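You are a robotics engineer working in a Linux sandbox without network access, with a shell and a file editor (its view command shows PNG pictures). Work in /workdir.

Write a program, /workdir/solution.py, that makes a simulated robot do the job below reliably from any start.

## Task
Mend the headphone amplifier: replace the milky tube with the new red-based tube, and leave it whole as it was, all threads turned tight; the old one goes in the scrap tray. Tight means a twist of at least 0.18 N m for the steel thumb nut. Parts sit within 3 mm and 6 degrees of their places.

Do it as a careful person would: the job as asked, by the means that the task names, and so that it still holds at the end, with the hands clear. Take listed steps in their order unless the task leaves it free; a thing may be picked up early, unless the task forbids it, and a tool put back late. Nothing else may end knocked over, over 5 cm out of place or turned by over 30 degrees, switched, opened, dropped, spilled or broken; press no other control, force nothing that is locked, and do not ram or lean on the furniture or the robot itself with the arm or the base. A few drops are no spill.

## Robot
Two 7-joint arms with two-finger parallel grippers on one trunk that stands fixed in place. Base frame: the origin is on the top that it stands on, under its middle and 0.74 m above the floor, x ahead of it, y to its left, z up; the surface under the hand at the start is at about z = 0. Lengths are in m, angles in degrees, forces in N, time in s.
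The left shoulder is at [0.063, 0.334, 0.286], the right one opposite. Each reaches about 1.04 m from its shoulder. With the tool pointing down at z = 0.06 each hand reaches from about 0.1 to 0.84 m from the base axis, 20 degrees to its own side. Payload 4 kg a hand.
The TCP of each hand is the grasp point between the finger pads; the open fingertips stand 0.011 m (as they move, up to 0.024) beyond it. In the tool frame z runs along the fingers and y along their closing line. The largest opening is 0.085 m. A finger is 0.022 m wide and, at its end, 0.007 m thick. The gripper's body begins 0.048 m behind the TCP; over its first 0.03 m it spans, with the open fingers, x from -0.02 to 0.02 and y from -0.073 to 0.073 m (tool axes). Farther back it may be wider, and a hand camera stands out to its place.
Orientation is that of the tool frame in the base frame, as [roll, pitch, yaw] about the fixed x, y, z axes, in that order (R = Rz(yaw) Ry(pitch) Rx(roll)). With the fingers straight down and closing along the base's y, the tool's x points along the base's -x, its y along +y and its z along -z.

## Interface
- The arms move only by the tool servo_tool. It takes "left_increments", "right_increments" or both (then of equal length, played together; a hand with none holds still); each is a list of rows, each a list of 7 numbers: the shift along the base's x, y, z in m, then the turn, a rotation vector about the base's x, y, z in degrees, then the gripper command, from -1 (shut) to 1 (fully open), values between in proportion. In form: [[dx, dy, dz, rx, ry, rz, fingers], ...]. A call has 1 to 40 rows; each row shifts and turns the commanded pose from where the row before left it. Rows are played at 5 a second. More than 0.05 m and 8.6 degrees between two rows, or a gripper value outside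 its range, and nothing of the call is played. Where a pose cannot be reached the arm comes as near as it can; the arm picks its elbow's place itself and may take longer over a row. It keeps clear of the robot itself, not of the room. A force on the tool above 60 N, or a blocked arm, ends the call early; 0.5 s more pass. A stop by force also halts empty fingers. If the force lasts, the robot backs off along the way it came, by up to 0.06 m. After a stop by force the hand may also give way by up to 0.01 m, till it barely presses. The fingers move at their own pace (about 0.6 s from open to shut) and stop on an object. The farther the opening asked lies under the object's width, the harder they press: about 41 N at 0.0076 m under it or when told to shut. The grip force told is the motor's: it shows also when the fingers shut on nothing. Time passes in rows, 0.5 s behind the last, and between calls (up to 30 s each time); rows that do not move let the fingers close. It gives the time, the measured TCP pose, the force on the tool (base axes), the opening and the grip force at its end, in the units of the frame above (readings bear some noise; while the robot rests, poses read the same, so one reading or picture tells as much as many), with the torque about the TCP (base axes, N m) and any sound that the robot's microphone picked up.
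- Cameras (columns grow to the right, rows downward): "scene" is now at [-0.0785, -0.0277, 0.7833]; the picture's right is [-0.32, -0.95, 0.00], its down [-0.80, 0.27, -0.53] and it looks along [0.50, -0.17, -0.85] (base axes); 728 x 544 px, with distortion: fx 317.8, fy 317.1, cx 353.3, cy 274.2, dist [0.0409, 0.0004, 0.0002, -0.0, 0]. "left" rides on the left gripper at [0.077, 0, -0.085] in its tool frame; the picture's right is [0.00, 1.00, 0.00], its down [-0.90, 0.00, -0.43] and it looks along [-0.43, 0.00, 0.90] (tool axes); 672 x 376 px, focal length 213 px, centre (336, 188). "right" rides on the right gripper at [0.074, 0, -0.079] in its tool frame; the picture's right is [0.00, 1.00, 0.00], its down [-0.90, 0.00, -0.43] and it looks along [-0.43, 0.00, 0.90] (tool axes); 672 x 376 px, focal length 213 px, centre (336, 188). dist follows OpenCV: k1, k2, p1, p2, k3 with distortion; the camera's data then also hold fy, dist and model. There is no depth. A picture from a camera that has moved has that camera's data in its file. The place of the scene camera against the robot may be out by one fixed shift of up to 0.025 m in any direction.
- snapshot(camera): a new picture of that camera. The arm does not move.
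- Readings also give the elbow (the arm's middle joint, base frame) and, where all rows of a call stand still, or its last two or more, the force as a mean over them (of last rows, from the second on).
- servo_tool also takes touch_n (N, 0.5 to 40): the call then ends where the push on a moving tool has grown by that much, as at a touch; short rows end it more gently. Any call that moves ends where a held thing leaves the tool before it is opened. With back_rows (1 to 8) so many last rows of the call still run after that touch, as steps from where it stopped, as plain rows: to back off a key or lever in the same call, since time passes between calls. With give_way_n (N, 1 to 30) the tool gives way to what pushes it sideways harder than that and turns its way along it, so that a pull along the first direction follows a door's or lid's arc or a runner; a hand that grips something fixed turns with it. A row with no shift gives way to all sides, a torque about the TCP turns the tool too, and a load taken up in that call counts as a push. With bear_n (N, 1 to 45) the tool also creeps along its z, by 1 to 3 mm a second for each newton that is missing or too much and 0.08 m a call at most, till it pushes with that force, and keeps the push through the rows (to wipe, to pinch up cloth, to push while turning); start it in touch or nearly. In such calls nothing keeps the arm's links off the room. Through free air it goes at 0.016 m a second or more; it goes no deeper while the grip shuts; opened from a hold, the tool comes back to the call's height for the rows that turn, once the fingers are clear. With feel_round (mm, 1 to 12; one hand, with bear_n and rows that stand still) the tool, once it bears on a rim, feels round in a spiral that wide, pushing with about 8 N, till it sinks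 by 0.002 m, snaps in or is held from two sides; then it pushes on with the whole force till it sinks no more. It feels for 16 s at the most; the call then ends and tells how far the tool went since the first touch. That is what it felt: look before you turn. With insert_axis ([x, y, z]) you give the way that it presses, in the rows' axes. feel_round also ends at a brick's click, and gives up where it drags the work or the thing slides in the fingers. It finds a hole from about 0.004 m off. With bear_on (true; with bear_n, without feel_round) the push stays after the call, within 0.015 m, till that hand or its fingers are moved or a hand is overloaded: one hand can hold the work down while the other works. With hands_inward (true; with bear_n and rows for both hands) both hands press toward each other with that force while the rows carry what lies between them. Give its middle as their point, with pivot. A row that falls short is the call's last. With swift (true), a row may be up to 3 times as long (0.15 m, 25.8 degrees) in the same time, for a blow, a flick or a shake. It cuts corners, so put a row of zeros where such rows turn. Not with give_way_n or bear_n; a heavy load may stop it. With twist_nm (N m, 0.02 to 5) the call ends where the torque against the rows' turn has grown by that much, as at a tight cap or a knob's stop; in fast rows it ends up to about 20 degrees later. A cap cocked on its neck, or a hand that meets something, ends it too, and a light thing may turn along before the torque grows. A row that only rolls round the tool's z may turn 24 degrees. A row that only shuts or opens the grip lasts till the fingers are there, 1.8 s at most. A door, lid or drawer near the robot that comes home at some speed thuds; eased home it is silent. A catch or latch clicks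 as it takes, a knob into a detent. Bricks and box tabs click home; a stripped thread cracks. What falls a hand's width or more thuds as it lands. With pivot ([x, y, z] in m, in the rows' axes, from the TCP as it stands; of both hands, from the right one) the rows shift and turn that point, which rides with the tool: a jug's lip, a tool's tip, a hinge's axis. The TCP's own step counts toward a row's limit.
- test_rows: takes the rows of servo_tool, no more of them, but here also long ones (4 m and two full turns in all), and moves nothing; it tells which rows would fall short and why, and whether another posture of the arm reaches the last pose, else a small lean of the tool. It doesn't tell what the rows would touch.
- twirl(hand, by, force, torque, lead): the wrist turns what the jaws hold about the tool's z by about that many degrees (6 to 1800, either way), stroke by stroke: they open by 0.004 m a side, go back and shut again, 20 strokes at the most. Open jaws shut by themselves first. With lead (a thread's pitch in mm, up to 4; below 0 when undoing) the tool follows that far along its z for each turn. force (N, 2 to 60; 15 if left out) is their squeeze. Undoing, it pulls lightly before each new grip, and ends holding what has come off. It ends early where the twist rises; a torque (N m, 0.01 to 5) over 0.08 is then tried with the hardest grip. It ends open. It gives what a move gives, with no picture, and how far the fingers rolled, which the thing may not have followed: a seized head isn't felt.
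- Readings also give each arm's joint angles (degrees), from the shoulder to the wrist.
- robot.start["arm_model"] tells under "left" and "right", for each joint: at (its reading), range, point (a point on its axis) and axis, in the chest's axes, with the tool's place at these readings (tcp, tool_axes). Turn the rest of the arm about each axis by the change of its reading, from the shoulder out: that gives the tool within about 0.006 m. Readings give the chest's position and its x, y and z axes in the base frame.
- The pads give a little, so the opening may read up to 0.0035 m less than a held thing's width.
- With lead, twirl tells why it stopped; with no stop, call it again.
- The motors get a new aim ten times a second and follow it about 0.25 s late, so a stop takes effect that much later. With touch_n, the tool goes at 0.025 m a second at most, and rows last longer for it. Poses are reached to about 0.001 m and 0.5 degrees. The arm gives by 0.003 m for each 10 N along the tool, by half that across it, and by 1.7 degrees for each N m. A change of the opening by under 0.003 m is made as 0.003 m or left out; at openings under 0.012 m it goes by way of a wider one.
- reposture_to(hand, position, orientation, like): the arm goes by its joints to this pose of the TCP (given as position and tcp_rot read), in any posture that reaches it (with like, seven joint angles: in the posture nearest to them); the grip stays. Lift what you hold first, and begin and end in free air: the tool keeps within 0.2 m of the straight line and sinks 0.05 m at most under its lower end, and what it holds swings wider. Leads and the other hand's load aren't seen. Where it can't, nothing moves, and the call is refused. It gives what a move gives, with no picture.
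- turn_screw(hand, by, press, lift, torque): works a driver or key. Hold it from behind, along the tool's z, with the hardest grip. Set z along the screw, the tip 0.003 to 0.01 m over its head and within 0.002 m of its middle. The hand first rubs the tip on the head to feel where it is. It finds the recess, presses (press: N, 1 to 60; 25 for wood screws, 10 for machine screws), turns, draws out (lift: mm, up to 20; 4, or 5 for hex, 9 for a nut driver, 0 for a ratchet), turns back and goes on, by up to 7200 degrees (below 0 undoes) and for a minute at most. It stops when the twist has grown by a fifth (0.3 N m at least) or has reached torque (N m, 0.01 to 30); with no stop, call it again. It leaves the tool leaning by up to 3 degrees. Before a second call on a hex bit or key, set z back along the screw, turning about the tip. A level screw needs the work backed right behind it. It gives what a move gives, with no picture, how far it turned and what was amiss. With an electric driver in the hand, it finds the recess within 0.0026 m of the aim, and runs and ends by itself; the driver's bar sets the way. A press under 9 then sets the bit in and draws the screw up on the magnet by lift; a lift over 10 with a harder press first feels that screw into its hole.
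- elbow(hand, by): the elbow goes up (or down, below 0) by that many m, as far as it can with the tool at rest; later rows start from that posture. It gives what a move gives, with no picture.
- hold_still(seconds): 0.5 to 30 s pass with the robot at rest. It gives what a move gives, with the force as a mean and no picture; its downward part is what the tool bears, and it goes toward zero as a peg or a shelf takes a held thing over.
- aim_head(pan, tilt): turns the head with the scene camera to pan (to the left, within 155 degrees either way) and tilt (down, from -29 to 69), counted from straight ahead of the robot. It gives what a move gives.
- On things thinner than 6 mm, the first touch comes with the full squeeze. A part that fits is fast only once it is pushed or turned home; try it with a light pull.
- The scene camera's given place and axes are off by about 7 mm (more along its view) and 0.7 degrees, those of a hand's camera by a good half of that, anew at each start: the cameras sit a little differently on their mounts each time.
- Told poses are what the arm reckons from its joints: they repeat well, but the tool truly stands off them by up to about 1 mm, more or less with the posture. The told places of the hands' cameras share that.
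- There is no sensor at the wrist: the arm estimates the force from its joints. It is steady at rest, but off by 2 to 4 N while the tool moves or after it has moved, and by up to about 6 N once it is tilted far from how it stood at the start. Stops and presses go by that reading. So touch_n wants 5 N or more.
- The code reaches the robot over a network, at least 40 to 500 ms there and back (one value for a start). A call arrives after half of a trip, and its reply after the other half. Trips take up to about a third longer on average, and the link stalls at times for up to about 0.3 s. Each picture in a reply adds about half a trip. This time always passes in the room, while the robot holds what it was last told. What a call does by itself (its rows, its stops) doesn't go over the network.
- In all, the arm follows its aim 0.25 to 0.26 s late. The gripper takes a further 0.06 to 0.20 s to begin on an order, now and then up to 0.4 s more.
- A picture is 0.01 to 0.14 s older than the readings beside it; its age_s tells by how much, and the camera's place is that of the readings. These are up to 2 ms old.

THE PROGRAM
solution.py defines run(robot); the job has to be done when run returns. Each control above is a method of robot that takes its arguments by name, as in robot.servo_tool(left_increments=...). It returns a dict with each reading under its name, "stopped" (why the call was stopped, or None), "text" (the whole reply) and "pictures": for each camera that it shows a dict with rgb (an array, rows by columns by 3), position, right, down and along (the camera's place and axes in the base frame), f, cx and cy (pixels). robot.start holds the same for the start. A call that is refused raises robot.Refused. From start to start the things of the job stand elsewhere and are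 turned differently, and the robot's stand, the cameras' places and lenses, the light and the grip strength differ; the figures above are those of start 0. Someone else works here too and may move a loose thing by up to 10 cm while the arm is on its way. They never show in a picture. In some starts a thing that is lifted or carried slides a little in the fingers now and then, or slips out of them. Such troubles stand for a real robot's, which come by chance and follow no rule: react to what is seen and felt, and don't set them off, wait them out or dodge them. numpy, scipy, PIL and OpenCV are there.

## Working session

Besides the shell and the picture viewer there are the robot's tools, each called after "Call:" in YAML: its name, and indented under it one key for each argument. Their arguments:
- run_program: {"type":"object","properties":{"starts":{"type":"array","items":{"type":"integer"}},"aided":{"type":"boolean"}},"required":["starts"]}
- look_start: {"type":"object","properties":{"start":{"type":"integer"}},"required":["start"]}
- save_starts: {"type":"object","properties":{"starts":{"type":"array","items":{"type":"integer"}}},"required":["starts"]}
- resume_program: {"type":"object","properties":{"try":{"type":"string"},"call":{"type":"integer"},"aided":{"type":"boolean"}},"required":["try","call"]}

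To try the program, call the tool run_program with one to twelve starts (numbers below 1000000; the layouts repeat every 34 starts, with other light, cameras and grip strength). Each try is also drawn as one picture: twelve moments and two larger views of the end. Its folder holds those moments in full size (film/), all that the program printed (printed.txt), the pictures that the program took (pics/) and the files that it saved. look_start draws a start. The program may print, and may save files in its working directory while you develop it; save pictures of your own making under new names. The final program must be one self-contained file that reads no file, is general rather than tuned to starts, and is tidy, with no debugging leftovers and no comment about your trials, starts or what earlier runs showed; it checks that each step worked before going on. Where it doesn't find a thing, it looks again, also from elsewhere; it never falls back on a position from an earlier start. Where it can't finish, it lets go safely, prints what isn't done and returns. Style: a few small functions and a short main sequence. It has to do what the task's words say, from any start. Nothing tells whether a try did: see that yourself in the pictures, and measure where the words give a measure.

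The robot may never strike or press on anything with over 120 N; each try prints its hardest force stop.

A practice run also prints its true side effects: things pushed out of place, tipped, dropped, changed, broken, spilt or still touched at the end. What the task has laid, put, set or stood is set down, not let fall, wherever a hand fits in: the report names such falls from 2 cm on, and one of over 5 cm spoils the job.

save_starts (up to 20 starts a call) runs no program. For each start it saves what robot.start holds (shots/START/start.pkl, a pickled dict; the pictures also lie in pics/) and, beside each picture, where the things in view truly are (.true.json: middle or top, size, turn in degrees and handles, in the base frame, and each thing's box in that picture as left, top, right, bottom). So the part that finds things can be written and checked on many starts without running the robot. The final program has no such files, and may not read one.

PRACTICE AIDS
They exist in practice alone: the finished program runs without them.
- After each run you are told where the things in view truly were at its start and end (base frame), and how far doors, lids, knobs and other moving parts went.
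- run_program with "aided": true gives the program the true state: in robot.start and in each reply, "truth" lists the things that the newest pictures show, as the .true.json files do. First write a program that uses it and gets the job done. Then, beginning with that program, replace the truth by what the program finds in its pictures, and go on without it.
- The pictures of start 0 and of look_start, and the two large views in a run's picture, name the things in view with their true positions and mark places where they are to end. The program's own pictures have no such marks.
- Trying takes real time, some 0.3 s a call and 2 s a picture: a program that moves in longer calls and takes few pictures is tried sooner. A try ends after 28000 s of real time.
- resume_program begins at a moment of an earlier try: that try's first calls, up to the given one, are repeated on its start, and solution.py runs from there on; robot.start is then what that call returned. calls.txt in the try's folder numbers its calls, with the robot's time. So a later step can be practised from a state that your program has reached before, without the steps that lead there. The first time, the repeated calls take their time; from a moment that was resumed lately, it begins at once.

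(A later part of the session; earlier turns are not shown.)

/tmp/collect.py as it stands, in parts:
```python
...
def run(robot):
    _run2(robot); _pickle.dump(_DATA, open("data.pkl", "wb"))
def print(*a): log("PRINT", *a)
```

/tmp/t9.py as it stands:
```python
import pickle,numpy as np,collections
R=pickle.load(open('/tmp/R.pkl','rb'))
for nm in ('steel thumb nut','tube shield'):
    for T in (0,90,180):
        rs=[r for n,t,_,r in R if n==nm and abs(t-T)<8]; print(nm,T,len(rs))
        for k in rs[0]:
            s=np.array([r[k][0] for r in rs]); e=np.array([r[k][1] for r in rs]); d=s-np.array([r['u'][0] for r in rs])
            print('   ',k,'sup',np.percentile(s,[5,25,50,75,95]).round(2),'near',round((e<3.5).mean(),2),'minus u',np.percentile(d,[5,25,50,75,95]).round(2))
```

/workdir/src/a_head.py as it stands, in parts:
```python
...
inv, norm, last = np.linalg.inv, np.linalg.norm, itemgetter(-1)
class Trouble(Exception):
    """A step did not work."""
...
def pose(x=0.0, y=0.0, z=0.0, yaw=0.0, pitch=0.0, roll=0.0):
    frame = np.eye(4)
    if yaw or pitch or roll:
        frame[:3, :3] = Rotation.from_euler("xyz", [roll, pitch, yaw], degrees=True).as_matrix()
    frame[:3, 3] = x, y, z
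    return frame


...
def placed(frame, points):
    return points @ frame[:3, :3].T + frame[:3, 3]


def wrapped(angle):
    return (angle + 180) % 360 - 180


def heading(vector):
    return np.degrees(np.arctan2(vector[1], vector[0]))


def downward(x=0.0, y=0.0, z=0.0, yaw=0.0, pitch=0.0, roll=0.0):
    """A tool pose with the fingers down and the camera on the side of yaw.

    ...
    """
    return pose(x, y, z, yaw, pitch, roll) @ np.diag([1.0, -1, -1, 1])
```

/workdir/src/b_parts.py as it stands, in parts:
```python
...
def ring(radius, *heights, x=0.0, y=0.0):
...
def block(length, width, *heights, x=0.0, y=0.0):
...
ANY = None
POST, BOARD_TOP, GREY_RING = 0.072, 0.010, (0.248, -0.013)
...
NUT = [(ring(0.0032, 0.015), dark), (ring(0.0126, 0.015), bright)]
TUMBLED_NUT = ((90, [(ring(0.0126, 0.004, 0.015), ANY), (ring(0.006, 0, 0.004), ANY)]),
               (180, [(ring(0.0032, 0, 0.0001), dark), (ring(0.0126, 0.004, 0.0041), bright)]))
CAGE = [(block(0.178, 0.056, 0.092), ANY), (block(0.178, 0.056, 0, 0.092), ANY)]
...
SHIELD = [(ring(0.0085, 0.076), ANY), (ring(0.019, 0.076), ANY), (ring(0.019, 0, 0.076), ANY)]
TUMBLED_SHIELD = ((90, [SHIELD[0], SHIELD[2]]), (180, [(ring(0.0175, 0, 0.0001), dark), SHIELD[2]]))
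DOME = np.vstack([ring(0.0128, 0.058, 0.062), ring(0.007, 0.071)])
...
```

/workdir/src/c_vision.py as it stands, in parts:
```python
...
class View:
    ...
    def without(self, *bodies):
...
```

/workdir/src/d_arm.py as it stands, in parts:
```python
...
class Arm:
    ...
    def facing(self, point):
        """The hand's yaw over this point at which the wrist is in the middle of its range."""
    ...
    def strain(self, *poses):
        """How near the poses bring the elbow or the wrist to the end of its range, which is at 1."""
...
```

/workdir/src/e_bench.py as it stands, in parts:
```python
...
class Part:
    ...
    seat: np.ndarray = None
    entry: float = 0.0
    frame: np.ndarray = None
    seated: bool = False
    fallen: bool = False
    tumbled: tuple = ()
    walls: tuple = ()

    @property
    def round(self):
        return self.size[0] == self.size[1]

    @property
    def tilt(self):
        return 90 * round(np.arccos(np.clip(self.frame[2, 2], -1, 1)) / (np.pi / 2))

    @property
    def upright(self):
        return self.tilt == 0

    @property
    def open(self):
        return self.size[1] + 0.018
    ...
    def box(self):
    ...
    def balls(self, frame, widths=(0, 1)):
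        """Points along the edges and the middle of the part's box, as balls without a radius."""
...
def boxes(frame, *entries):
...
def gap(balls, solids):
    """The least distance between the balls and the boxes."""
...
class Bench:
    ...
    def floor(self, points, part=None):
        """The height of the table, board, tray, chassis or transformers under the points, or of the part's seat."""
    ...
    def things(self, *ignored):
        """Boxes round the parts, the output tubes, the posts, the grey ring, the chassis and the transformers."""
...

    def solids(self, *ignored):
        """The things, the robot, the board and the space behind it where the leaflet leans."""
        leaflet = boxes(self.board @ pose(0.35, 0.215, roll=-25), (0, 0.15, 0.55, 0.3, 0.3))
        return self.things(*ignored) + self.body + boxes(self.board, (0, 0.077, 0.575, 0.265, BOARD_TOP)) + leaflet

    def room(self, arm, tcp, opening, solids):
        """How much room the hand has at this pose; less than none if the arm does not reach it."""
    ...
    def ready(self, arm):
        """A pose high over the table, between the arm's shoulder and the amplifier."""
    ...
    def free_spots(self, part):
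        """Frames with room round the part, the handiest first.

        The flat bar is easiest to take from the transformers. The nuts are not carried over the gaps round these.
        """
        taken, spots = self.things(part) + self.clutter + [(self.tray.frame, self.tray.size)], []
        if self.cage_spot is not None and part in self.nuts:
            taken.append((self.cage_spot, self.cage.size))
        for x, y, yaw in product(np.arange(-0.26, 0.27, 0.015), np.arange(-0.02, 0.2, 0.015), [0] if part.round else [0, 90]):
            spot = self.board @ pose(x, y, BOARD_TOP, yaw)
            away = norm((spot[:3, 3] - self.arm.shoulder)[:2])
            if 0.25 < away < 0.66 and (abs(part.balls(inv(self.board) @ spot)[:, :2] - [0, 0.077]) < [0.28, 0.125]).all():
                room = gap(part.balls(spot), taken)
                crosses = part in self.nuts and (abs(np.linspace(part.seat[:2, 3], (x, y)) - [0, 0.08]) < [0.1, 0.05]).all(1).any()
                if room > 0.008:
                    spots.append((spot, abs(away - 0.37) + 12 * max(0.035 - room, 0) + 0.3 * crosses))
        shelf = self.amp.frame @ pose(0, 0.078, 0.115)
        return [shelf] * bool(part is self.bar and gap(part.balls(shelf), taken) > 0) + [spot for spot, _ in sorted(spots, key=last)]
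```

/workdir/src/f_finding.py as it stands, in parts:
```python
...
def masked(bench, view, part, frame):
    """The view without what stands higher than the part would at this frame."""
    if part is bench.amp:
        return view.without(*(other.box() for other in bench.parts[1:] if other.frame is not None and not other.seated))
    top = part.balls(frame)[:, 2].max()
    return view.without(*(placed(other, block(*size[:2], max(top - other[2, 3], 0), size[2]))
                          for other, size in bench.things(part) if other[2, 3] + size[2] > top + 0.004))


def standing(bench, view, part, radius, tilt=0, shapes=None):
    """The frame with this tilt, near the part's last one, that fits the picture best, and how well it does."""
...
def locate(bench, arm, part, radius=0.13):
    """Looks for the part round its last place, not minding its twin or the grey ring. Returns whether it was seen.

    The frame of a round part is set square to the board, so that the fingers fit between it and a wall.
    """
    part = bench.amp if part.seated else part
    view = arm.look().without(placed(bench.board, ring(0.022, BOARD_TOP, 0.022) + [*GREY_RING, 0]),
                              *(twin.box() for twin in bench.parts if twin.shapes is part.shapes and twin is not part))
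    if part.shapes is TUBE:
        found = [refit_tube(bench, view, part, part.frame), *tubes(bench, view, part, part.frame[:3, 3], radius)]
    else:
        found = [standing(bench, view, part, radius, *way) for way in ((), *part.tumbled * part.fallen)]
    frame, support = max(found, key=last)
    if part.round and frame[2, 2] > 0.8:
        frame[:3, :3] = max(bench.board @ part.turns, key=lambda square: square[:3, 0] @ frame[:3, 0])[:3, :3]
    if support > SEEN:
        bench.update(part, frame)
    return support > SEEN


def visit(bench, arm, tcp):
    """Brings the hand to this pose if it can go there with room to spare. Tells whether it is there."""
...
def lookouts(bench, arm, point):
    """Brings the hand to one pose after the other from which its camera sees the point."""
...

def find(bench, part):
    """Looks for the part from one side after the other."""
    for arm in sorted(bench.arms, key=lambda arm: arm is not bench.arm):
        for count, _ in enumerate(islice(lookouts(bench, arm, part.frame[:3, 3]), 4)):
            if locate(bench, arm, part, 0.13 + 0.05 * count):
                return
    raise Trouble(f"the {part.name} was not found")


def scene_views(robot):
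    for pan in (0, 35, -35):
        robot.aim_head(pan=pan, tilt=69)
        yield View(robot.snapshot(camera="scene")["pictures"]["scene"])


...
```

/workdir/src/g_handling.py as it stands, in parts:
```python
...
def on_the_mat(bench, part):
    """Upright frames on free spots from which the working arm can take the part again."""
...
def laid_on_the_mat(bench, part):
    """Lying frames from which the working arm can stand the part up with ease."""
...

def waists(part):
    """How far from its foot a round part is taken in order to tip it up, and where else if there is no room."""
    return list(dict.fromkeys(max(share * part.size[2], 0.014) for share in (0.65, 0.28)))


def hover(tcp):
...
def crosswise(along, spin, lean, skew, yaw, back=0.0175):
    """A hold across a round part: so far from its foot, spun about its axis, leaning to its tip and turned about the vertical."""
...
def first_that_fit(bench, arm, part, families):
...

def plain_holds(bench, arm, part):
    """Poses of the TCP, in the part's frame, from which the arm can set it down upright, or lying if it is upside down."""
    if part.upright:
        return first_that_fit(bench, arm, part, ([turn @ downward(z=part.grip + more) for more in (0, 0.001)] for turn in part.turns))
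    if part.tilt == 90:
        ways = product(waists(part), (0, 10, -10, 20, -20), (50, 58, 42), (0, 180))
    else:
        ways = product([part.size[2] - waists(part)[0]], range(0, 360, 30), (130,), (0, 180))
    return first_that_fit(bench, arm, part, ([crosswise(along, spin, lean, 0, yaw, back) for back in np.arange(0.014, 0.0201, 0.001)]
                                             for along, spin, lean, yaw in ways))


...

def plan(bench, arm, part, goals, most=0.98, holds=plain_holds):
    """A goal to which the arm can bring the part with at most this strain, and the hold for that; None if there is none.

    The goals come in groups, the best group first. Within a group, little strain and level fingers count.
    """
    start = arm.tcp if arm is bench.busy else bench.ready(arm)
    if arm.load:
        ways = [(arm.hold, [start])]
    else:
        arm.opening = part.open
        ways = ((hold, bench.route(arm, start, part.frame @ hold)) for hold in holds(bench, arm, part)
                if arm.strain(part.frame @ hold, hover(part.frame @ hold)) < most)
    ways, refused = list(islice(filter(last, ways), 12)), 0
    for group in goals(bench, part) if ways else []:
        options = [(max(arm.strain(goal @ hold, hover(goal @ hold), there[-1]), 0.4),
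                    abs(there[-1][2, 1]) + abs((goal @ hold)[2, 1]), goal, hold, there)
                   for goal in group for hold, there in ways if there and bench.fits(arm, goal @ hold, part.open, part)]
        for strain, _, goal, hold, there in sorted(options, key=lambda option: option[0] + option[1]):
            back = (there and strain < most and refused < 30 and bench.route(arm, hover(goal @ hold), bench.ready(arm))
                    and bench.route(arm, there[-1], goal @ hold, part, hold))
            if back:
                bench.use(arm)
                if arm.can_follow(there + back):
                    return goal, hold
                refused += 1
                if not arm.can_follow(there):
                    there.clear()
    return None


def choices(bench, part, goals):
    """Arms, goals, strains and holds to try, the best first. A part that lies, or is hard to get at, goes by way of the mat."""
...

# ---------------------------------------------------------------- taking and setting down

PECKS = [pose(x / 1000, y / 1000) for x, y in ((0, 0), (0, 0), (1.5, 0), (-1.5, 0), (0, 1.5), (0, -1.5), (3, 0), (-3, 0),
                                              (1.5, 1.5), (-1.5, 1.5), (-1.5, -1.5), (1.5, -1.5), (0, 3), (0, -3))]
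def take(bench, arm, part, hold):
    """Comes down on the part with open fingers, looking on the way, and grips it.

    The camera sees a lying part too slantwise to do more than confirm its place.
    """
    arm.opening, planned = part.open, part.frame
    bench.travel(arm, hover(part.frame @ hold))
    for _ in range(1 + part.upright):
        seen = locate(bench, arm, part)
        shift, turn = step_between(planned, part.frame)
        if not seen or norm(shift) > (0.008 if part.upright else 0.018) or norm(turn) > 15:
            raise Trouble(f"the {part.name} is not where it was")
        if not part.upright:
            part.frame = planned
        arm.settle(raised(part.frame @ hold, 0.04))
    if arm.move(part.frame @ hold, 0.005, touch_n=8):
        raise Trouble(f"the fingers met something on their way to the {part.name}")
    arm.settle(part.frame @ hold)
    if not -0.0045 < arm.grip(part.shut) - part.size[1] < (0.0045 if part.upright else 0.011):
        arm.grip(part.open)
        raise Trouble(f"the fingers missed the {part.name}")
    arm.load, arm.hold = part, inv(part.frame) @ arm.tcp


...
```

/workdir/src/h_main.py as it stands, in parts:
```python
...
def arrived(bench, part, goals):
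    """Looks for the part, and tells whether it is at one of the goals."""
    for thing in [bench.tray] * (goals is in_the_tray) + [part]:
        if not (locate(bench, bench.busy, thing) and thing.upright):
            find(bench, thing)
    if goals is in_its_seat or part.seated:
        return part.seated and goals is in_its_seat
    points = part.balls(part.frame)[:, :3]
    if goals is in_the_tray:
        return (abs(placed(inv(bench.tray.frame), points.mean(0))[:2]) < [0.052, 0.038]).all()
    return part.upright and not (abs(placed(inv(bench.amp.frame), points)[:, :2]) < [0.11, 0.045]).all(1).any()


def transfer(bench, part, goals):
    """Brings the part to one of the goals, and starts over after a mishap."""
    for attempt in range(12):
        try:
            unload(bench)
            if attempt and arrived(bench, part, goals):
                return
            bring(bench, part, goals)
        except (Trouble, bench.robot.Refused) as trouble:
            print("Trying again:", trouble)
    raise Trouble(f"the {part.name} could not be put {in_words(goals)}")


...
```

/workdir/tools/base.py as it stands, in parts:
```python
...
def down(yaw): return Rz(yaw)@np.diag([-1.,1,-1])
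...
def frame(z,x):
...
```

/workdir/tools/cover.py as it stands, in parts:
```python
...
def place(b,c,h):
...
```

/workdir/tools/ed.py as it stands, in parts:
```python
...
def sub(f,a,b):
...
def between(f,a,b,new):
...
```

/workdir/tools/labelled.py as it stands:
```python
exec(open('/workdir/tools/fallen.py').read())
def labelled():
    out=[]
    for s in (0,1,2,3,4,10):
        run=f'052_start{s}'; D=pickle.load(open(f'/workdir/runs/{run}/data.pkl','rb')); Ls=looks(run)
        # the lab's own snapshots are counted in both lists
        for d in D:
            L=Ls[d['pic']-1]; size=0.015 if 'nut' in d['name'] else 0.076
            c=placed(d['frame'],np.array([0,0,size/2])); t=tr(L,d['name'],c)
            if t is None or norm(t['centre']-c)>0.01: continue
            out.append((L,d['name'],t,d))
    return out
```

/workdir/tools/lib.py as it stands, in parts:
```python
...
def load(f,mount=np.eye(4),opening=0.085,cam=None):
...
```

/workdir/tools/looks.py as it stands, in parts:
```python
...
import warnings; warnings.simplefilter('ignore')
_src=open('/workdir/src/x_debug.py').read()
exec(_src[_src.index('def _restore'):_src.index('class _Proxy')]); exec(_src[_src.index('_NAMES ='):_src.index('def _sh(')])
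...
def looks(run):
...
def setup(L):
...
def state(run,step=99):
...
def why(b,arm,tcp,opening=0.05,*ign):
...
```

View /tmp/o.png

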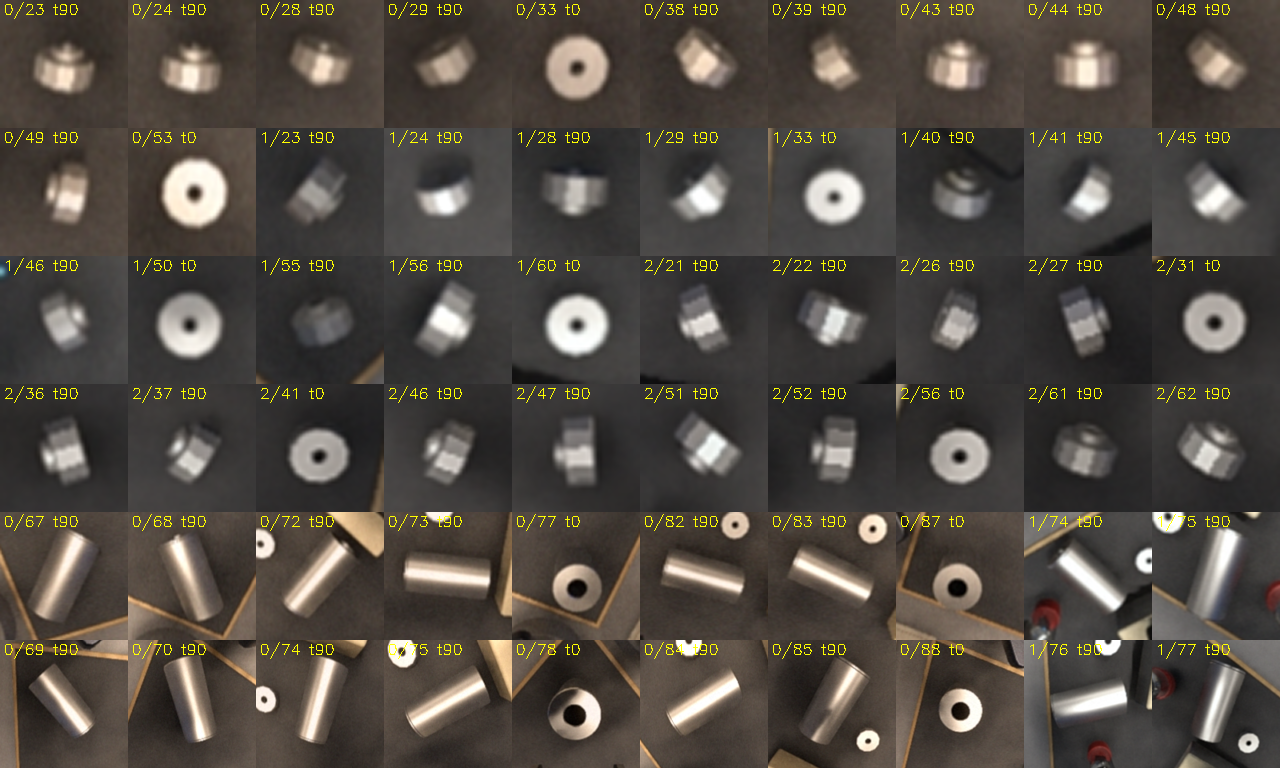

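```bash
cd /workdir && python3 /tmp/t9.py; cat > /tmp/t12.py <<'E'
exec(open('/workdir/tools/labelled.py').read())
from multiprocessing import Pool
flats=np.array([[-0.0125 if abs(y)<0.005 else -0.009,y,z] for y in (-0.0092,-0.0034,0.0034,0.0092) for z in (0.004,0.015)])
head=ring(0.0128,0.004,0.015); hub=ring(0.006,0,0.004)
top=np.array([[-0.0126,y,z] for y in (-0.0034,0.0034) for z in (0.004,0.015)])
V={'nut':{
 'u':(0,NUT),
 'l1':(90,[(head,bright),(hub,bright)]),
 'l2':(90,[(flats,bright),(head,bright),(hub,ANY)]),
 'l3':(90,[(flats,bright),(head,bright),(hub,bright)]),
 'l4':(90,[(top,ANY),(flats,bright),(head,ANY),(hub,bright)]),
 },
 'eld':{
 'u':(0,SHIELD),
 'l0':TUMBLED_SHIELD[0],
 'l1':(90,[(ring(0.019,0,0.076),bright)]),
 'l2':(90,[(ring(0.019,0,0.076),ANY)]),
 }}
def one(k):
    L,n,t,d=A[k]; b,arm,v=setup(L); p=[q for q in b.parts if q.name==n][0]; rng=np.random.default_rng(k)
    v=v.without(placed(b.board, ring(0.022, BOARD_TOP, 0.022) + [*GREY_RING, 0]),*(w.box() for w in b.parts if w.shapes is p.shapes and w is not p))
    v=v.without(*(placed(f,block(*s[:2],0,s[2])) for f,s in b.things(p)))
    p.frame=pose(*(np.array(t['centre'][:2])+rng.uniform(-1,1,2)*(0.004 if d['close'] else 0.03)),0); r={}
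    for key,(tilt,shapes) in V[n[-3:]].items():
        f,s=standing(b,v,p,0.02 if d['close'] else 0.13,tilt,shapes)
        r[key]=(float(s),float(norm(placed(f,np.array([0,0,p.size[2]/2]))-t['centre'])*1000),float(wrapped(heading(f[:3,2])-heading(d['frame'][:3,2]))))
    return n[-3:],t['tilt'],d['close'],f'{L.run[9:]}/{L.n}',r
A=labelled()
if __name__=='__main__':
    with Pool(2) as P: R=P.map(one,range(len(A)))
    pickle.dump(R,open('/tmp/R2.pkl','wb'))
E
cat > /tmp/t13.py <<'E'
import pickle,numpy as np,collections
R=pickle.load(open('/tmp/R2.pkl','rb'))
for nm in ('nut','eld'):
  for C in (False,True):
    for T in (0,90):
        rs=[r for n,t,c,_,r in R if n==nm and abs(t-T)<8 and c==C]
        if not rs: continue
        print(nm,T,'close' if C else 'far',len(rs))
        for k in rs[0]:
            s=np.array([r[k][0] for r in rs]); e=np.array([r[k][1] for r in rs]); d=s-np.array([r['u'][0] for r in rs]); y=abs(np.array([r[k][2] for r in rs]))
            print('   ',k,'sup',np.percentile(s,[5,25,50,95]).round(2),'near',round((e<3.5).mean(),2),round((e<8).mean(),2),'axis',round((np.minimum(y,180-y)<12).mean(),2),'sign',round((y<12).mean(),2),'minus u',np.percentile(d,[5,25,50,95]).round(2))
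E
export OMP_NUM_THREADS=1; time timeout 570 python3 /tmp/t12.py && python3 /tmp/t13.py
```

```text
steel thumb nut 0 79
    u sup [0.72 0.81 0.83 0.85 0.86] near 0.97 minus u [0. 0. 0. 0. 0.]
    i0 sup [0.34 0.4  0.5  0.55 0.66] near 0.94 minus u [-0.44 -0.41 -0.34 -0.28 -0.14]
    i1 sup [0.37 0.48 0.59 0.64 0.75] near 0.92 minus u [-0.38 -0.33 -0.23 -0.18 -0.02]
    l0 sup [0.2  0.27 0.32 0.39 0.53] near 0.0 minus u [-0.65 -0.55 -0.5  -0.41 -0.23]
    l1 sup [0.26 0.34 0.39 0.48 0.57] near 0.0 minus u [-0.56 -0.5  -0.44 -0.32 -0.15]
    l2 sup [0.12 0.22 0.28 0.34 0.42] near 0.0 minus u [-0.7  -0.6  -0.54 -0.45 -0.35]
steel thumb nut 90 49
    u sup [0.08 0.16 0.23 0.31 0.48] near 0.0 minus u [0. 0. 0. 0. 0.]
    i0 sup [0.1  0.18 0.22 0.25 0.29] near 0.0 minus u [-0.18 -0.07 -0.03  0.02  0.1 ]
    i1 sup [0.14 0.18 0.22 0.28 0.31] near 0.0 minus u [-0.19 -0.06 -0.01  0.01  0.14]
    l0 sup [0.18 0.28 0.34 0.45 0.64] near 0.2 minus u [-0.26  0.04  0.16  0.26  0.41]
    l1 sup [0.15 0.24 0.33 0.48 0.55] near 0.57 minus u [-0.24  0.02  0.13  0.21  0.33]
    l2 sup [0.25 0.34 0.42 0.47 0.64] near 0.45 minus u [0.01 0.1  0.16 0.26 0.4 ]
steel thumb nut 180 33
    u sup [0.25 0.57 0.63 0.65 0.83] near 0.88 minus u [0. 0. 0. 0. 0.]
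    i0 sup [0.42 0.69 0.75 0.79 0.81] near 0.94 minus u [-0.12  0.03  0.13  0.18  0.28]
    i1 sup [0.43 0.78 0.82 0.84 0.85] near 0.94 minus u [0.   0.11 0.16 0.23 0.31]
    l0 sup [0.18 0.29 0.36 0.4  0.47] near 0.0 minus u [-0.48 -0.36 -0.28 -0.16  0.04]
    l1 sup [0.22 0.32 0.36 0.42 0.48] near 0.0 minus u [-0.5  -0.31 -0.21 -0.12 -0.04]
    l2 sup [0.19 0.27 0.31 0.34 0.42] near 0.0 minus u [-0.52 -0.38 -0.33 -0.2   0.01]
tube shield 0 56
    u sup [0.51 0.6  0.69 0.73 0.8 ] near 0.95 minus u [0. 0. 0. 0. 0.]
    i0 sup [0.48 0.6  0.67 0.73 0.78] near 0.93 minus u [-0.06 -0.03 -0.01  0.02  0.04]
    i1 sup [0.06 0.17 0.21 0.28 0.42] near 0.11 minus u [-0.64 -0.55 -0.47 -0.39 -0.17]
    l0 sup [0.31 0.37 0.42 0.47 0.63] near 0.0 minus u [-0.43 -0.34 -0.26 -0.15  0.03]
    l1 sup [0.16 0.31 0.36 0.47 0.58] near 0.0 minus u [-0.56 -0.43 -0.31 -0.19  0.03]
    l2 sup [0.13 0.31 0.35 0.43 0.52] near 0.0 minus u [-0.56 -0.42 -0.33 -0.21 -0.08]
tube shield 90 22
    u sup [0.12 0.18 0.23 0.25 0.28] near 0.0 minus u [0. 0. 0. 0. 0.]
    i0 sup [0.12 0.2  0.23 0.25 0.32] near 0.0 minus u [-0.04 -0.01  0.    0.02  0.08]
    i1 sup [0.1  0.18 0.22 0.23 0.31] near 0.0 minus u [-0.14 -0.04 -0.02  0.05  0.1 ]
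    l0 sup [0.35 0.44 0.56 0.6  0.75] near 0.23 minus u [0.15 0.26 0.32 0.39 0.49]
    l1 sup [0.39 0.43 0.52 0.62 0.75] near 0.41 minus u [0.19 0.22 0.3  0.42 0.51]
    l2 sup [0.35 0.44 0.53 0.58 0.66] near 0.45 minus u [0.14 0.23 0.33 0.37 0.43]
tube shield 180 3
    u sup [0.48 0.49 0.5  0.55 0.59] near 1.0 minus u [0. 0. 0. 0. 0.]
    i0 sup [0.56 0.56 0.57 0.61 0.64] near 1.0 minus u [0.05 0.05 0.06 0.08 0.09]
    i1 sup [0.52 0.53 0.53 0.59 0.64] near 1.0 minus u [0.04 0.04 0.04 0.05 0.05]
    l0 sup [0.36 0.37 0.39 0.41 0.42] near 0.0 minus u [-0.18 -0.16 -0.14 -0.11 -0.09]
    l1 sup [0.18 0.23 0.28 0.33 0.37] near 0.0 minus u [-0.33 -0.32 -0.32 -0.21 -0.12]
    l2 sup [0.32 0.33 0.35 0.36 0.37] near 0.0 minus u [-0.24 -0.22 -0.19 -0.15 -0.11]
nut 0 far 16
    u sup [0.78 0.81 0.83 0.85] near 1.0 1.0 axis 1.0 sign 1.0 minus u [0. 0. 0. 0.]
    l1 sup [0.26 0.28 0.3  0.57] near 0.0 1.0 axis 0.12 sign 0.12 minus u [-0.58 -0.56 -0.51 -0.21]
    l2 sup [0.19 0.21 0.23 0.32] near 0.0 0.38 axis 0.25 sign 0.25 minus u [-0.64 -0.62 -0.61 -0.47]
    l3 sup [0.21 0.21 0.24 0.38] near 0.0 0.62 axis 0.38 sign 0.31 minus u [-0.64 -0.62 -0.6  -0.41]
    l4 sup [0.16 0.21 0.23 0.32] near 0.0 0.88 axis 0.12 sign 0.12 minus u [-0.67 -0.63 -0.58 -0.48]
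nut 90 far 56
    u sup [0.05 0.11 0.16 0.28] near 0.0 0.18 axis 0.0 sign 0.0 minus u [0. 0. 0. 0.]
    l1 sup [0.29 0.35 0.42 0.58] near 0.84 0.96 axis 0.75 sign 0.66 minus u [0.08 0.2  0.25 0.46]
    l2 sup [0.3  0.38 0.44 0.6 ] near 0.57 0.98 axis 0.86 sign 0.41 minus u [0.08 0.22 0.26 0.49]
    l3 sup [0.31 0.41 0.47 0.61] near 0.98 1.0 axis 0.89 sign 0.84 minus u [0.12 0.23 0.31 0.49]
    l4 sup [0.34 0.45 0.5  0.61] near 0.89 1.0 axis 0.95 sign 0.8 minus u [0.11 0.27 0.33 0.48]
nut 0 close 16
    u sup [0.85 0.86 0.87 0.87] near 1.0 1.0 axis 1.0 sign 1.0 minus u [0. 0. 0. 0.]
    l1 sup [0.15 0.18 0.24 0.3 ] near 0.0 1.0 axis 0.81 sign 0.81 minus u [-0.71 -0.68 -0.63 -0.55]
    l2 sup [0.13 0.15 0.17 0.23] near 0.0 0.94 axis 0.94 sign 0.94 minus u [-0.74 -0.71 -0.69 -0.64]
    l3 sup [0.12 0.14 0.18 0.23] near 0.0 1.0 axis 0.88 sign 0.88 minus u [-0.75 -0.72 -0.68 -0.64]
    l4 sup [0.17 0.19 0.24 0.28] near 0.0 1.0 axis 0.62 sign 0.62 minus u [-0.7  -0.68 -0.62 -0.57]
nut 90 close 56
    u sup [0.1  0.12 0.14 0.23] near 0.0 0.88 axis 0.0 sign 0.0 minus u [0. 0. 0. 0.]
    l1 sup [0.48 0.58 0.65 0.75] near 0.98 1.0 axis 0.98 sign 0.96 minus u [0.3  0.42 0.49 0.61]
    l2 sup [0.31 0.54 0.61 0.73] near 0.7 1.0 axis 0.98 sign 0.59 minus u [0.16 0.37 0.47 0.59]
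    l3 sup [0.52 0.58 0.66 0.73] near 0.98 1.0 axis 1.0 sign 1.0 minus u [0.33 0.43 0.5  0.61]
    l4 sup [0.49 0.62 0.69 0.73] near 1.0 1.0 axis 1.0 sign 1.0 minus u [0.35 0.47 0.51 0.62]
eld 0 far 7
    u sup [0.53 0.59 0.63 0.74] near 1.0 1.0 axis 1.0 sign 1.0 minus u [0. 0. 0. 0.]
    l0 sup [0.27 0.39 0.43 0.54] near 0.0 0.0 axis 0.29 sign 0.14 minus u [-0.47 -0.27 -0.2  -0.03]
    l1 sup [0.2  0.23 0.28 0.4 ] near 0.0 0.0 axis 0.29 sign 0.29 minus u [-0.54 -0.46 -0.28 -0.16]
    l2 sup [0.31 0.35 0.39 0.54] near 0.0 0.0 axis 0.14 sign 0.14 minus u [-0.41 -0.33 -0.2  -0.12]
eld 90 far 20
    u sup [0.13 0.15 0.2  0.24] near 0.0 0.0 axis 0.1 sign 0.1 minus u [0. 0. 0. 0.]
    l0 sup [0.39 0.46 0.66 0.75] near 0.7 0.7 axis 0.8 sign 0.55 minus u [0.16 0.29 0.46 0.61]
    l1 sup [0.44 0.51 0.63 0.75] near 0.9 0.95 axis 1.0 sign 0.4 minus u [0.23 0.3  0.43 0.61]
    l2 sup [0.45 0.5  0.57 0.75] near 0.75 0.8 axis 0.95 sign 0.6 minus u [0.25 0.31 0.39 0.61]
eld 0 close 7
    u sup [0.73 0.77 0.79 0.84] near 1.0 1.0 axis 1.0 sign 1.0 minus u [0. 0. 0. 0.]
    l0 sup [0.19 0.22 0.27 0.42] near 0.0 0.0 axis 0.43 sign 0.43 minus u [-0.61 -0.59 -0.58 -0.3 ]
    l1 sup [0.13 0.15 0.17 0.3 ] near 0.0 0.0 axis 0.29 sign 0.29 minus u [-0.7  -0.64 -0.61 -0.5 ]
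    l2 sup [0.25 0.34 0.45 0.53] near 0.0 0.0 axis 0.43 sign 0.14 minus u [-0.59 -0.48 -0.36 -0.2 ]
eld 90 close 20
    u sup [0.12 0.14 0.17 0.23] near 0.0 0.0 axis 0.1 sign 0.1 minus u [0. 0. 0. 0.]
    l0 sup [0.21 0.36 0.48 0.83] near 0.4 0.6 axis 0.7 sign 0.5 minus u [0.02 0.18 0.33 0.66]
    l1 sup [0.26 0.44 0.62 0.83] near 0.65 0.75 axis 0.8 sign 0.55 minus u [0.06 0.29 0.42 0.7 ]
    l2 sup [0.22 0.37 0.52 0.83] near 0.4 0.6 axis 0.7 sign 0.45 minus u [0.07 0.21 0.36 0.66]
real	5m48.296s
user	10m7.599s
sys	0m2.944s
```

```bash
cd /workdir && rm -f src/x_collect.py.bak && cat > /tmp/e.py <<'E'
exec(open('/workdir/tools/ed.py').read())
sub('b_parts.py','''TUMBLED_NUT = ((90, [(ring(0.0126, 0.004, 0.015), ANY), (ring(0.006, 0, 0.004), ANY)]),
''','''HEAD = ring(0.0128, 0.004, 0.015)
TUMBLED_NUT = ((90, [(HEAD[HEAD[:, 0] < -0.008], bright), (HEAD, bright), (ring(0.006, 0, 0.004), bright)]),
''')
sub('b_parts.py','TUMBLED_SHIELD = ((90, [SHIELD[0], SHIELD[2]]),','TUMBLED_SHIELD = ((90, [(ring(0.019, 0, 0.076), bright)]),')
sub('e_bench.py','''    @property
    def open(self):''','''    @property
    def other_ways_up(self):
        """The tilts that it may have after a fall, each with what it then looks like."""
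        return self.tumbled if self.fallen and not self.seated else ()

    @property
    def open(self):''')
sub('f_finding.py','''    """The view without what stands higher than the part would at this frame."""''','''    """The view without what stands higher than the part would at this frame; for a tumbled part that lies, without all round it."""''')
sub('f_finding.py','''    top = part.balls(frame)[:, 2].max()
''','''    heights = part.balls(frame)[:, 2]
    top = heights.min() if part.other_ways_up and abs(frame[2, 2]) < 0.5 else heights.max()
''')
sub('f_finding.py','((), *part.tumbled * part.fallen)','((), *part.other_ways_up)')
between('f_finding.py','def find(bench, part):','def scene_views','''def look_closer(bench, arm, part):
    """Looks at a fallen part from as low as there is room, to tell which way up it is. Returns whether it was seen."""
    middle = placed(part.frame, np.array([0, 0, part.size[2] / 2]))
    for height, yaw in product((0.07, 0.1, 0.13, 0.16), (0, 90, -90)):
        tcp = downward(*middle[:2], middle[2] + height, arm.facing(middle) + yaw) @ pose(x=-0.06)
        if bench.room(arm, tcp, arm.opening, bench.solids()) > 0.01 and visit(bench, arm, tcp):
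            part.frame = pose(*middle)
            return locate(bench, arm, part, 0.06)
    return True


def find(bench, part):
    """Looks for the part from one side after the other."""
    expected = part.frame
    for arm in sorted(bench.arms, key=lambda arm: arm is not bench.arm):
        for count, _ in enumerate(islice(lookouts(bench, arm, expected[:3, 3]), 4)):
            if locate(bench, arm, part, 0.13 + 0.05 * count) and (not part.other_ways_up or look_closer(bench, arm, part)):
                return
            part.frame = expected
    raise Trouble(f"the {part.name} was not found")


''')
E
cat tools/ed.py; python3 /tmp/e.py; sed -n '/^def find(/,/^def close_views/p' src/f_finding.py
```

```text
import os; os.chdir('/workdir')
def sub(f,a,b):
    f='src/'+f; s=open(f).read(); assert s.count(a)==1,(f,a,s.count(a)); open(f,'w').write(s.replace(a,b))
def between(f,a,b,new):
    f='src/'+f; s=open(f).read(); assert s.count(a)==1,(f,a,s.count(a)); i=s.index(a); j=s.index(b,i+1) if b else len(s); open(f,'w').write(s[:i]+new+s[j:])
def find(bench, part):
    """Looks for the part from one side after the other."""
    expected = part.frame
    for arm in sorted(bench.arms, key=lambda arm: arm is not bench.arm):
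        for count, _ in enumerate(islice(lookouts(bench, arm, expected[:3, 3]), 4)):
            if locate(bench, arm, part, 0.13 + 0.05 * count) and (not part.other_ways_up or look_closer(bench, arm, part)):
                return
            part.frame = expected
    raise Trouble(f"the {part.name} was not found")


def scene_views(robot):
    for pan in (0, 35, -35):
        robot.aim_head(pan=pan, tilt=69)
        yield View(robot.snapshot(camera="scene")["pictures"]["scene"])


def close_views(bench, arm):
```

```bash
cd /workdir && cat > /tmp/e.py <<'E'
exec(open('/workdir/tools/ed.py').read())
sub('g_handling.py','''    The camera sees a lying part too slantwise to do more than confirm its place.
    """''','''    The camera sees a lying tube too slantwise to do more than confirm its place, and a tumbled part even for that.
    """''')
sub('g_handling.py','''    for _ in range(1 + part.upright):
        seen = locate(bench, arm, part)
''','''    for _ in range(1 + part.upright):
        seen = (part.other_ways_up and not part.upright) or locate(bench, arm, part)
''')
sub('g_handling.py','''def waists(part):''','''def upside_down_on_the_mat(bench, part):
    return (frames @ pose(z=part.size[2], pitch=180) for frames in on_the_mat(bench, part))


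def waists(part):''')
sub('g_handling.py','''def plain_holds(bench, arm, part):
    """Poses of the TCP, in the part's frame, from which the arm can set it down upright, or lying if it is upside down."""
    if part.upright:
        return first_that_fit(bench, arm, part, ([turn @ downward(z=part.grip + more) for more in (0, 0.001)] for turn in part.turns))
''','''def top_holds(bench, arm, part):
    """Poses of the TCP, in the part's frame, from straight above a part that stands on either end."""
    foot = pose(z=part.size[2], pitch=180) if part.tilt else pose()
    return first_that_fit(bench, arm, part, ([foot @ turn @ downward(z=part.grip + more) for more in (0, 0.001)] for turn in part.turns))


def tipping_holds(bench, arm, part):
    """Holds from which the arm can stand a lying part up, or lay one down that is upside down."""
''')
sub('g_handling.py','most=0.98, holds=plain_holds','most=0.98, holds=top_holds')
between('g_handling.py','''    if part.upright:
        ways = (goals, plain_holds)''','''

# ---------------------------------------------------------------- taking''','''    if part.upright:
        ways = (goals, top_holds), (on_the_mat, top_holds), (on_the_mat, cramped_holds)
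        return [(arm, aim, most, holds) for (aim, holds), arm, most in product(ways, arms, (0.85, 0.97))
                if arm is bench.arm or aim is not in_its_seat]
    ways = {90: ((on_the_mat, 0.85, tipping_holds), (laid_on_the_mat, 0.97, roomy_holds), (on_the_mat, 0.97, tipping_holds)),
            180: ((laid_on_the_mat, 0.95, tipping_holds), (upside_down_on_the_mat, 0.97, top_holds))}
    return [(arm, *way) for way, arm in product(ways[part.tilt], arms)]
''')
sub('x_debug.py','holds=plain_holds','holds=top_holds')
sub('e_bench.py','''    def solids(self, *ignored):''','''    def kept_free(self, part):
        """Boxes round the places where the part must not be left: over the sockets, and for the nuts the cage's spot."""
        saved = self.cage.seated and self.cage_spot is not None and part in self.nuts
        return boxes(self.amp.frame, (0, 0, 0.214, 0.084, 0.2)) + [(self.cage_spot, self.cage.size)] * saved

    def solids(self, *ignored):''')
sub('e_bench.py','''        taken, spots = self.things(part) + self.clutter + [(self.tray.frame, self.tray.size)], []
        if self.cage_spot is not None and part in self.nuts:
            taken.append((self.cage_spot, self.cage.size))
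''','''        taken, spots = self.things(part) + self.kept_free(part) + self.clutter + [(self.tray.frame, self.tray.size)], []
''')
between('h_main.py','''    points = part.balls(part.frame)[:, :3]''','''

def transfer''','''    balls = part.balls(part.frame)
    if goals is in_the_tray:
        return (abs(placed(inv(bench.tray.frame), balls[:, :3].mean(0))[:2]) < [0.052, 0.038]).all()
    return part.upright and gap(balls, bench.kept_free(part)) > 0.001
''')
E
python3 /tmp/e.py; tools/build.sh; cat tools/lib.py | head -20
cat > /tmp/t14.py <<'E'
exec(open('/workdir/tools/looks.py').read())
import time
from multiprocessing import Pool
def one(a):
    run,k=a; rng=np.random.default_rng(k); b=state(run,5); b.busy=b.arm; p=b.nuts[k%2]; p.seated=False; p.fallen=True
    b.arm.reply=dict(b.arm.reply); r=b.ready(b.arm); b.arm.reply[b.arm.side+'_position']=r[:3,3]; b.arm.reply[b.arm.side+'_tcp_rot']=Rotation.from_matrix(r[:3,:3]).as_euler('xyz',degrees=True)
    tilt=(180,90)[k//2%2]
    goal=plan(b,b.arm,p,on_the_mat) if False else None
    spot=b.free_spots(p)[0]
    while True:
        xy=np.linspace(p.seat[:2,3],(inv(b.board)@spot)[:2,3],50)[rng.integers(50)]+rng.normal(0,0.02,2)
        p.frame=b.board@pose(*xy,0.01+p.size[0 if tilt==90 else 2]/2,rng.uniform(0,360),tilt)@pose(z=-p.size[2]/2)
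        if gap(p.balls(p.frame),b.things(p))>-0.002 and b.floor(p.frame[:3,3])==0.01: break
    t=time.time()
    for arm,aim,*how in choices(b,p,on_the_mat):
        if plan(b,arm,p,aim,*how): res=(arm.side,aim.__name__,how[0],how[1].__name__); break
    else: res=None
    print(run,tilt,(xy*1000).round(),round(gap(p.balls(p.frame),b.things(p))*1000),res,round(time.time()-t),flush=True)
if __name__=='__main__':
    with Pool(2) as P: P.map(one,[(f'052_start{s}',k+8*s) for s in (0,1,2,3,4,10) for k in range(6)],1)
E
export OMP_NUM_THREADS=1; time timeout 570 python3 /tmp/t14.py
```

```text
1449 solution.py
import json,glob,sys,time,re
import numpy as np,cv2
np.set_printoptions(precision=4,suppress=True,linewidth=200)
for _f in sorted(glob.glob(__import__('os').environ.get('SRC','/workdir/src')+'/[a-h]_*.py')): exec(compile(open(_f).read(),_f,'exec'))
sys.path.insert(0,'/workdir/tools')
from sheet import sheet
CAM=np.eye(4); CAM[:3,:3]=Rotation.from_matrix(np.array([[0,1,0],[-0.903,0,-0.43],[-0.43,0,0.903]]).T).as_matrix(); CAM[:3,3]=0.0755,0,-0.082
def loadpic(f):
    d=json.load(open(f[:-4]+'.json')); d['rgb']=cv2.imread(f)[:,:,::-1].copy(); return d
def load(f,mount=np.eye(4),opening=0.085,cam=None):
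    d=loadpic(f); v=View(d,mount); v.raw=d['rgb']; v.f=f
    if 'scene' not in f:
        c=CAM.copy()
        if cam is not None: c[:3,3]=cam
        v.tcp=v.told@inv(c)
        for b in fingers(opening): v.hidden|=v.hull(placed(v.tcp,b))
    return v
def draw(v,items,k=2,reach=1.5,crop=None):
    im=cv2.resize(np.ascontiguousarray(v.raw[:,:,::-1]),None,fx=k,fy=k,interpolation=cv2.INTER_CUBIC)
    for shapes,fr in items:
052_start0 180 [-159.   99.] 32 ('right', 'upside_down_on_the_mat', 0.97, 'top_holds') 1
052_start0 180 [179.  39.] 37 ('right', 'upside_down_on_the_mat', 0.97, 'top_holds') 11
052_start0 90 [178.  66.] 52 ('right', 'laid_on_the_mat', 0.97, 'roomy_holds') 17
052_start0 180 [-147.  107.] 17 ('right', 'upside_down_on_the_mat', 0.97, 'top_holds') 1
052_start0 90 [-164.   75.] 15 ('right', 'laid_on_the_mat', 0.97, 'roomy_holds') 31
052_start0 180 [175.  42.] 38 ('right', 'upside_down_on_the_mat', 0.97, 'top_holds') 9
052_start1 180 [185. -27.] 19 None 3
052_start1 180 [-222.   98.] 31 ('left', 'upside_down_on_the_mat', 0.97, 'top_holds') 9
052_start1 90 [-221.  120.] 22 ('left', 'laid_on_the_mat', 0.97, 'roomy_holds') 17
052_start1 180 [-144.   84.] 14 None 1
052_start1 180 [189. -10.] 16 None 3
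052_start2 180 [157.  24.] 25 ('left', 'upside_down_on_the_mat', 0.97, 'top_holds') 6
052_start2 180 [225.  76.] 8 ('right', 'upside_down_on_the_mat', 0.97, 'top_holds') 3
052_start1 90 [144. -48.] 17 None 41
052_start2 90 [208.  63.] 39 ('right', 'laid_on_the_mat', 0.97, 'roomy_holds') 21
052_start2 180 [255.  77.] 51 ('right', 'upside_down_on_the_mat', 0.97, 'top_holds') 7
052_start2 180 [161.  -1.] 30 ('right', 'upside_down_on_the_mat', 0.97, 'top_holds') 3
052_start3 180 [-130.   52.] 1 None 1
052_start3 180 [173.  28.] 36 ('left', 'upside_down_on_the_mat', 0.97, 'top_holds') 2
052_start2 90 [206.  76.] 32 ('right', 'laid_on_the_mat', 0.97, 'roomy_holds') 23
052_start3 90 [-218.  111.] 40 ('right', 'on_the_mat', 0.85, 'tipping_holds') 1
052_start3 180 [-135.   63.] 5 None 1
052_start3 180 [170. -22.] 39 None 1
052_start4 180 [-143.   87.] 13 None 1
052_start4 180 [230.  73.] 48 ('right', 'upside_down_on_the_mat', 0.97, 'top_holds') 4
052_start3 90 [161. -17.] 39 ('left', 'laid_on_the_mat', 0.97, 'roomy_holds') 25
052_start4 90 [-150.   87.] 22 ('right', 'laid_on_the_mat', 0.97, 'roomy_holds') 28
052_start4 180 [-134.   48.] 3 None 1
052_start4 180 [229.  60.] 34 ('right', 'upside_down_on_the_mat', 0.97, 'top_holds') 4
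052_start4 90 [164.  23.] 40 ('right', 'laid_on_the_mat', 0.97, 'roomy_holds') 20
052_start10 180 [229.  39.] 9 ('right', 'upside_down_on_the_mat', 0.97, 'top_holds') 5
052_start10 180 [179.  76.] 51 ('right', 'upside_down_on_the_mat', 0.97, 'top_holds') 3
052_start10 90 [189.  61.] 45 ('right', 'laid_on_the_mat', 0.97, 'roomy_holds') 20
052_start10 180 [141. -11.] 13 None 3
052_start10 180 [188. 106.] 48 ('right', 'upside_down_on_the_mat', 0.97, 'top_holds') 2
052_start10 90 [209. 131.] 26 ('right', 'laid_on_the_mat', 0.97, 'roomy_holds') 30
real	3m9.411s
user	6m0.851s
sys	0m0.517s
```

```bash
cd /workdir && cat > /tmp/t15.py <<'E'
exec(open('/workdir/tools/looks.py').read())
b=state('052_start4',5); b.busy=b.arm; arm=b.arm; p=b.nuts[1]; p.seated=False; p.fallen=True
p.frame=b.board@pose(0.23,0.073,0.01+0.0075,20,180)@pose(z=-0.0075)
H=list(tipping_holds(b,arm,p)); print(len(H))
for spin in range(0,360,60):
  for yaw in (0,180):
    h=crosswise(0.001,spin,130,0,yaw,0.018); t=p.frame@h
    print(spin,yaw,why(b,arm,t,p.open,p),why(b,arm,t,0.026,p).split('gap')[1][:6],round(arm.strain(t,hover(t)),2))
G=list(islice(laid_on_the_mat(b,p),5)); print([len(g) for g in G])
for h in H[:3]:
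    for g in G[0][:12]: print(why(b,arm,g@h,p.open,p))
E
python3 /tmp/t15.py
```

```text
4
0 0 [243.  78.  36. 180.  50.  20.] gap -30.8 low 2 q [108.  54.   0. 107.  39.  64.  15.]  -30.8 0.47
0 180 [ 243.   78.   36. -180.  -50. -160.] gap -30.8 low 14 q [ 108.   54.    0.  107.   39.   64. -165.]  -30.8 0.94
60 0 [241.  64.  36. 180.  50. -40.] gap 3.1 low 2 q [83. 62.  0. 80.  9. 87.  7.]  2.2 l 0.64
60 180 [ 241.   64.   36. -180.  -50.  140.] gap 3.1 low 14 q [  83.   62.    0.   80.    9.   87. -173.]  2.2 l 0.99
120 0 [ 228.   59.   36. -180.   50. -100.] gap -7.9 low 2 q [ 57.  60.   0.  85. -17.  83. -12.]  -7.9  0.55
120 180 [228.  59.  36. 180. -50.  80.] gap 3.7 low 14 q [ 57.  60.   0.  85. -17.  83. 168.]  2.2 l 0.96
180 0 [ 217.   68.   36.  180.   50. -160.] gap -57.5 low 2 q [ 33.  52.   0. 119. -53.  55.  -9.]  -57.5 0.64
180 180 [217.  68.  36. 180. -50.  20.] gap -57.5 low 14 q [ 33.  52.   0. 119. -53.  55. 171.]  -57.5 0.98
240 0 [219.  82.  36. 180.  50. 140.] gap -7.9 low 2 q [nan nan nan nan nan nan nan]  -7.9  2.0
240 180 [ 219.   82.   36. -180.  -50.  -40.] gap 3.7 low 14 q [nan nan nan nan nan nan nan]  2.2 l 2.0
300 0 [ 232.   87.   36. -180.   50.   80.] gap -59.3 low 2 q [nan nan nan nan nan nan nan]  -59.3 2.0
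300 180 [ 232.   87.   36. -180.  -50. -100.] gap -59.3 low 14 q [nan nan nan nan nan nan nan]  -59.3 2.0
[48, 60, 48, 60, 12]
[ 238.  179.   36. -143.  -34. -142.] gap -110.7 low 1 q [nan nan nan nan nan nan nan]
[250. 172.  12.  37.  34. -97.] gap -13.4 low -254 q [124. 113.   0.  67.  40. 131. -42.]
[ 234.  182.   17.  -66.   19. -156.] gap -70.0 low -162 q [-175.  117.    0.  114.   51.   80.   29.]
[254. 170.  31. 114. -19. -84.] gap -76.4 low -10 q [ 120.   67.    0.   97.   27.   82. -103.]
[ 234.  182.   31. -114.  -19. -156.] gap -159.8 low -10 q [nan nan nan nan nan nan nan]
[ 244.  176.   38. -180.  -40. -120.] gap -55.1 low 15 q [133.  44.   0. 140.  67.  38. 174.]
[ 232.  183.   24.  -90.    0. -160.] gap -136.8 low -51 q [-159.  106.    0.  136.   65.   51.   37.]
[250. 172.  36. 143. -34. -97.] gap -63.0 low 1 q [ 124.   51.    0.  118.   35.   57. -130.]
[ 238.  179.   12.  -37.   34. -142.] gap -31.1 low -254 q [153. 122.   0.  94.  51. 114.   4.]
[256. 169.  24.  90.  -0. -80.] gap -68.8 low -51 q [119.  85.   0.  79.  26. 104. -83.]
[ 244.  176.   10.    0.   40. -120.] gap -16.0 low -287 q [133. 120.   0.  77.  48. 130. -20.]
[254. 170.  17.  66.  19. -84.] gap -43.7 low -162 q [120. 101.   0.  68.  31. 122. -63.]
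[238. 178.  35. 143.  34.  38.] gap -110.3 low 1 q [nan nan nan nan nan nan nan]
[249. 172.  13. -37. -34.  83.] gap -51.4 low -253 q [124. 113.   0.  68.  40. 131. 138.]
[234. 181.  17.  66. -19.  24.] gap -79.6 low -161 q [-175.  117.    0.  115.   51.   80. -152.]
[ 253.  170.   31. -114.   19.   96.] gap -76.9 low -11 q [120.  67.   0.  97.  27.  81.  77.]
[234. 181.  31. 114.  19.  24.] gap -160.1 low -11 q [nan nan nan nan nan nan nan]
[244. 175.  37. 180.  40.  60.] gap -67.6 low 14 q [133.  44.   0. 140.  67.  38.  -6.]
[232. 182.  24.  90.   0.  20.] gap -137.2 low -51 q [-160.  106.    0.  136.   65.   51. -143.]
[ 249.  172.   35. -143.   34.   83.] gap -62.8 low 1 q [124.  51.   0. 118.  35.  57.  50.]
[238. 178.  13.  37. -34.  38.] gap -57.9 low -253 q [ 153.  122.    0.   94.   51.  114. -176.]
[255. 169.  24. -90.   0. 100.] gap -68.3 low -51 q [119.  84.   0.  80.  26. 104.  97.]
[244. 175.  11.  -0. -40.  60.] gap -50.9 low -286 q [133. 120.   0.  77.  48. 130. 160.]
[253. 170.  17. -66. -19.  96.] gap -59.2 low -161 q [120. 101.   0.  69.  31. 122. 116.]
[ 234.  182.   31. -114.  -19. -156.] gap -159.8 low -10 q [nan nan nan nan nan nan nan]
[254. 170.  17.  66.  19. -84.] gap -43.7 low -162 q [120. 101.   0.  68.  31. 122. -63.]
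[ 238.  179.   12.  -37.   34. -142.] gap -31.1 low -254 q [153. 122.   0.  94.  51. 114.   4.]
[250. 172.  36. 143. -34. -97.] gap -63.0 low 1 q [ 124.   51.    0.  118.   35.   57. -130.]
[ 232.  183.   24.  -90.   -0. -160.] gap -136.8 low -51 q [-159.  106.    0.  136.   65.   51.   37.]
[ 238.  179.   36. -143.  -34. -142.] gap -110.7 low 1 q [nan nan nan nan nan nan nan]
[ 234.  182.   17.  -66.   19. -156.] gap -70.0 low -162 q [-175.  117.    0.  114.   51.   80.   29.]
[ 244.  176.   38. -180.  -40. -120.] gap -55.1 low 15 q [133.  44.   0. 140.  67.  38. 174.]
[ 244.  176.   10.   -0.   40. -120.] gap -16.0 low -287 q [133. 120.   0.  77.  48. 130. -20.]
[254. 170.  31. 114. -19. -84.] gap -76.4 low -10 q [ 120.   67.    0.   97.   27.   82. -103.]
[250. 172.  12.  37.  34. -97.] gap -13.4 low -254 q [124. 113.   0.  67.  40. 131. -42.]
[256. 169.  24.  90.   0. -80.] gap -68.8 low -51 q [119.  85.   0.  79.  26. 104. -83.]
```

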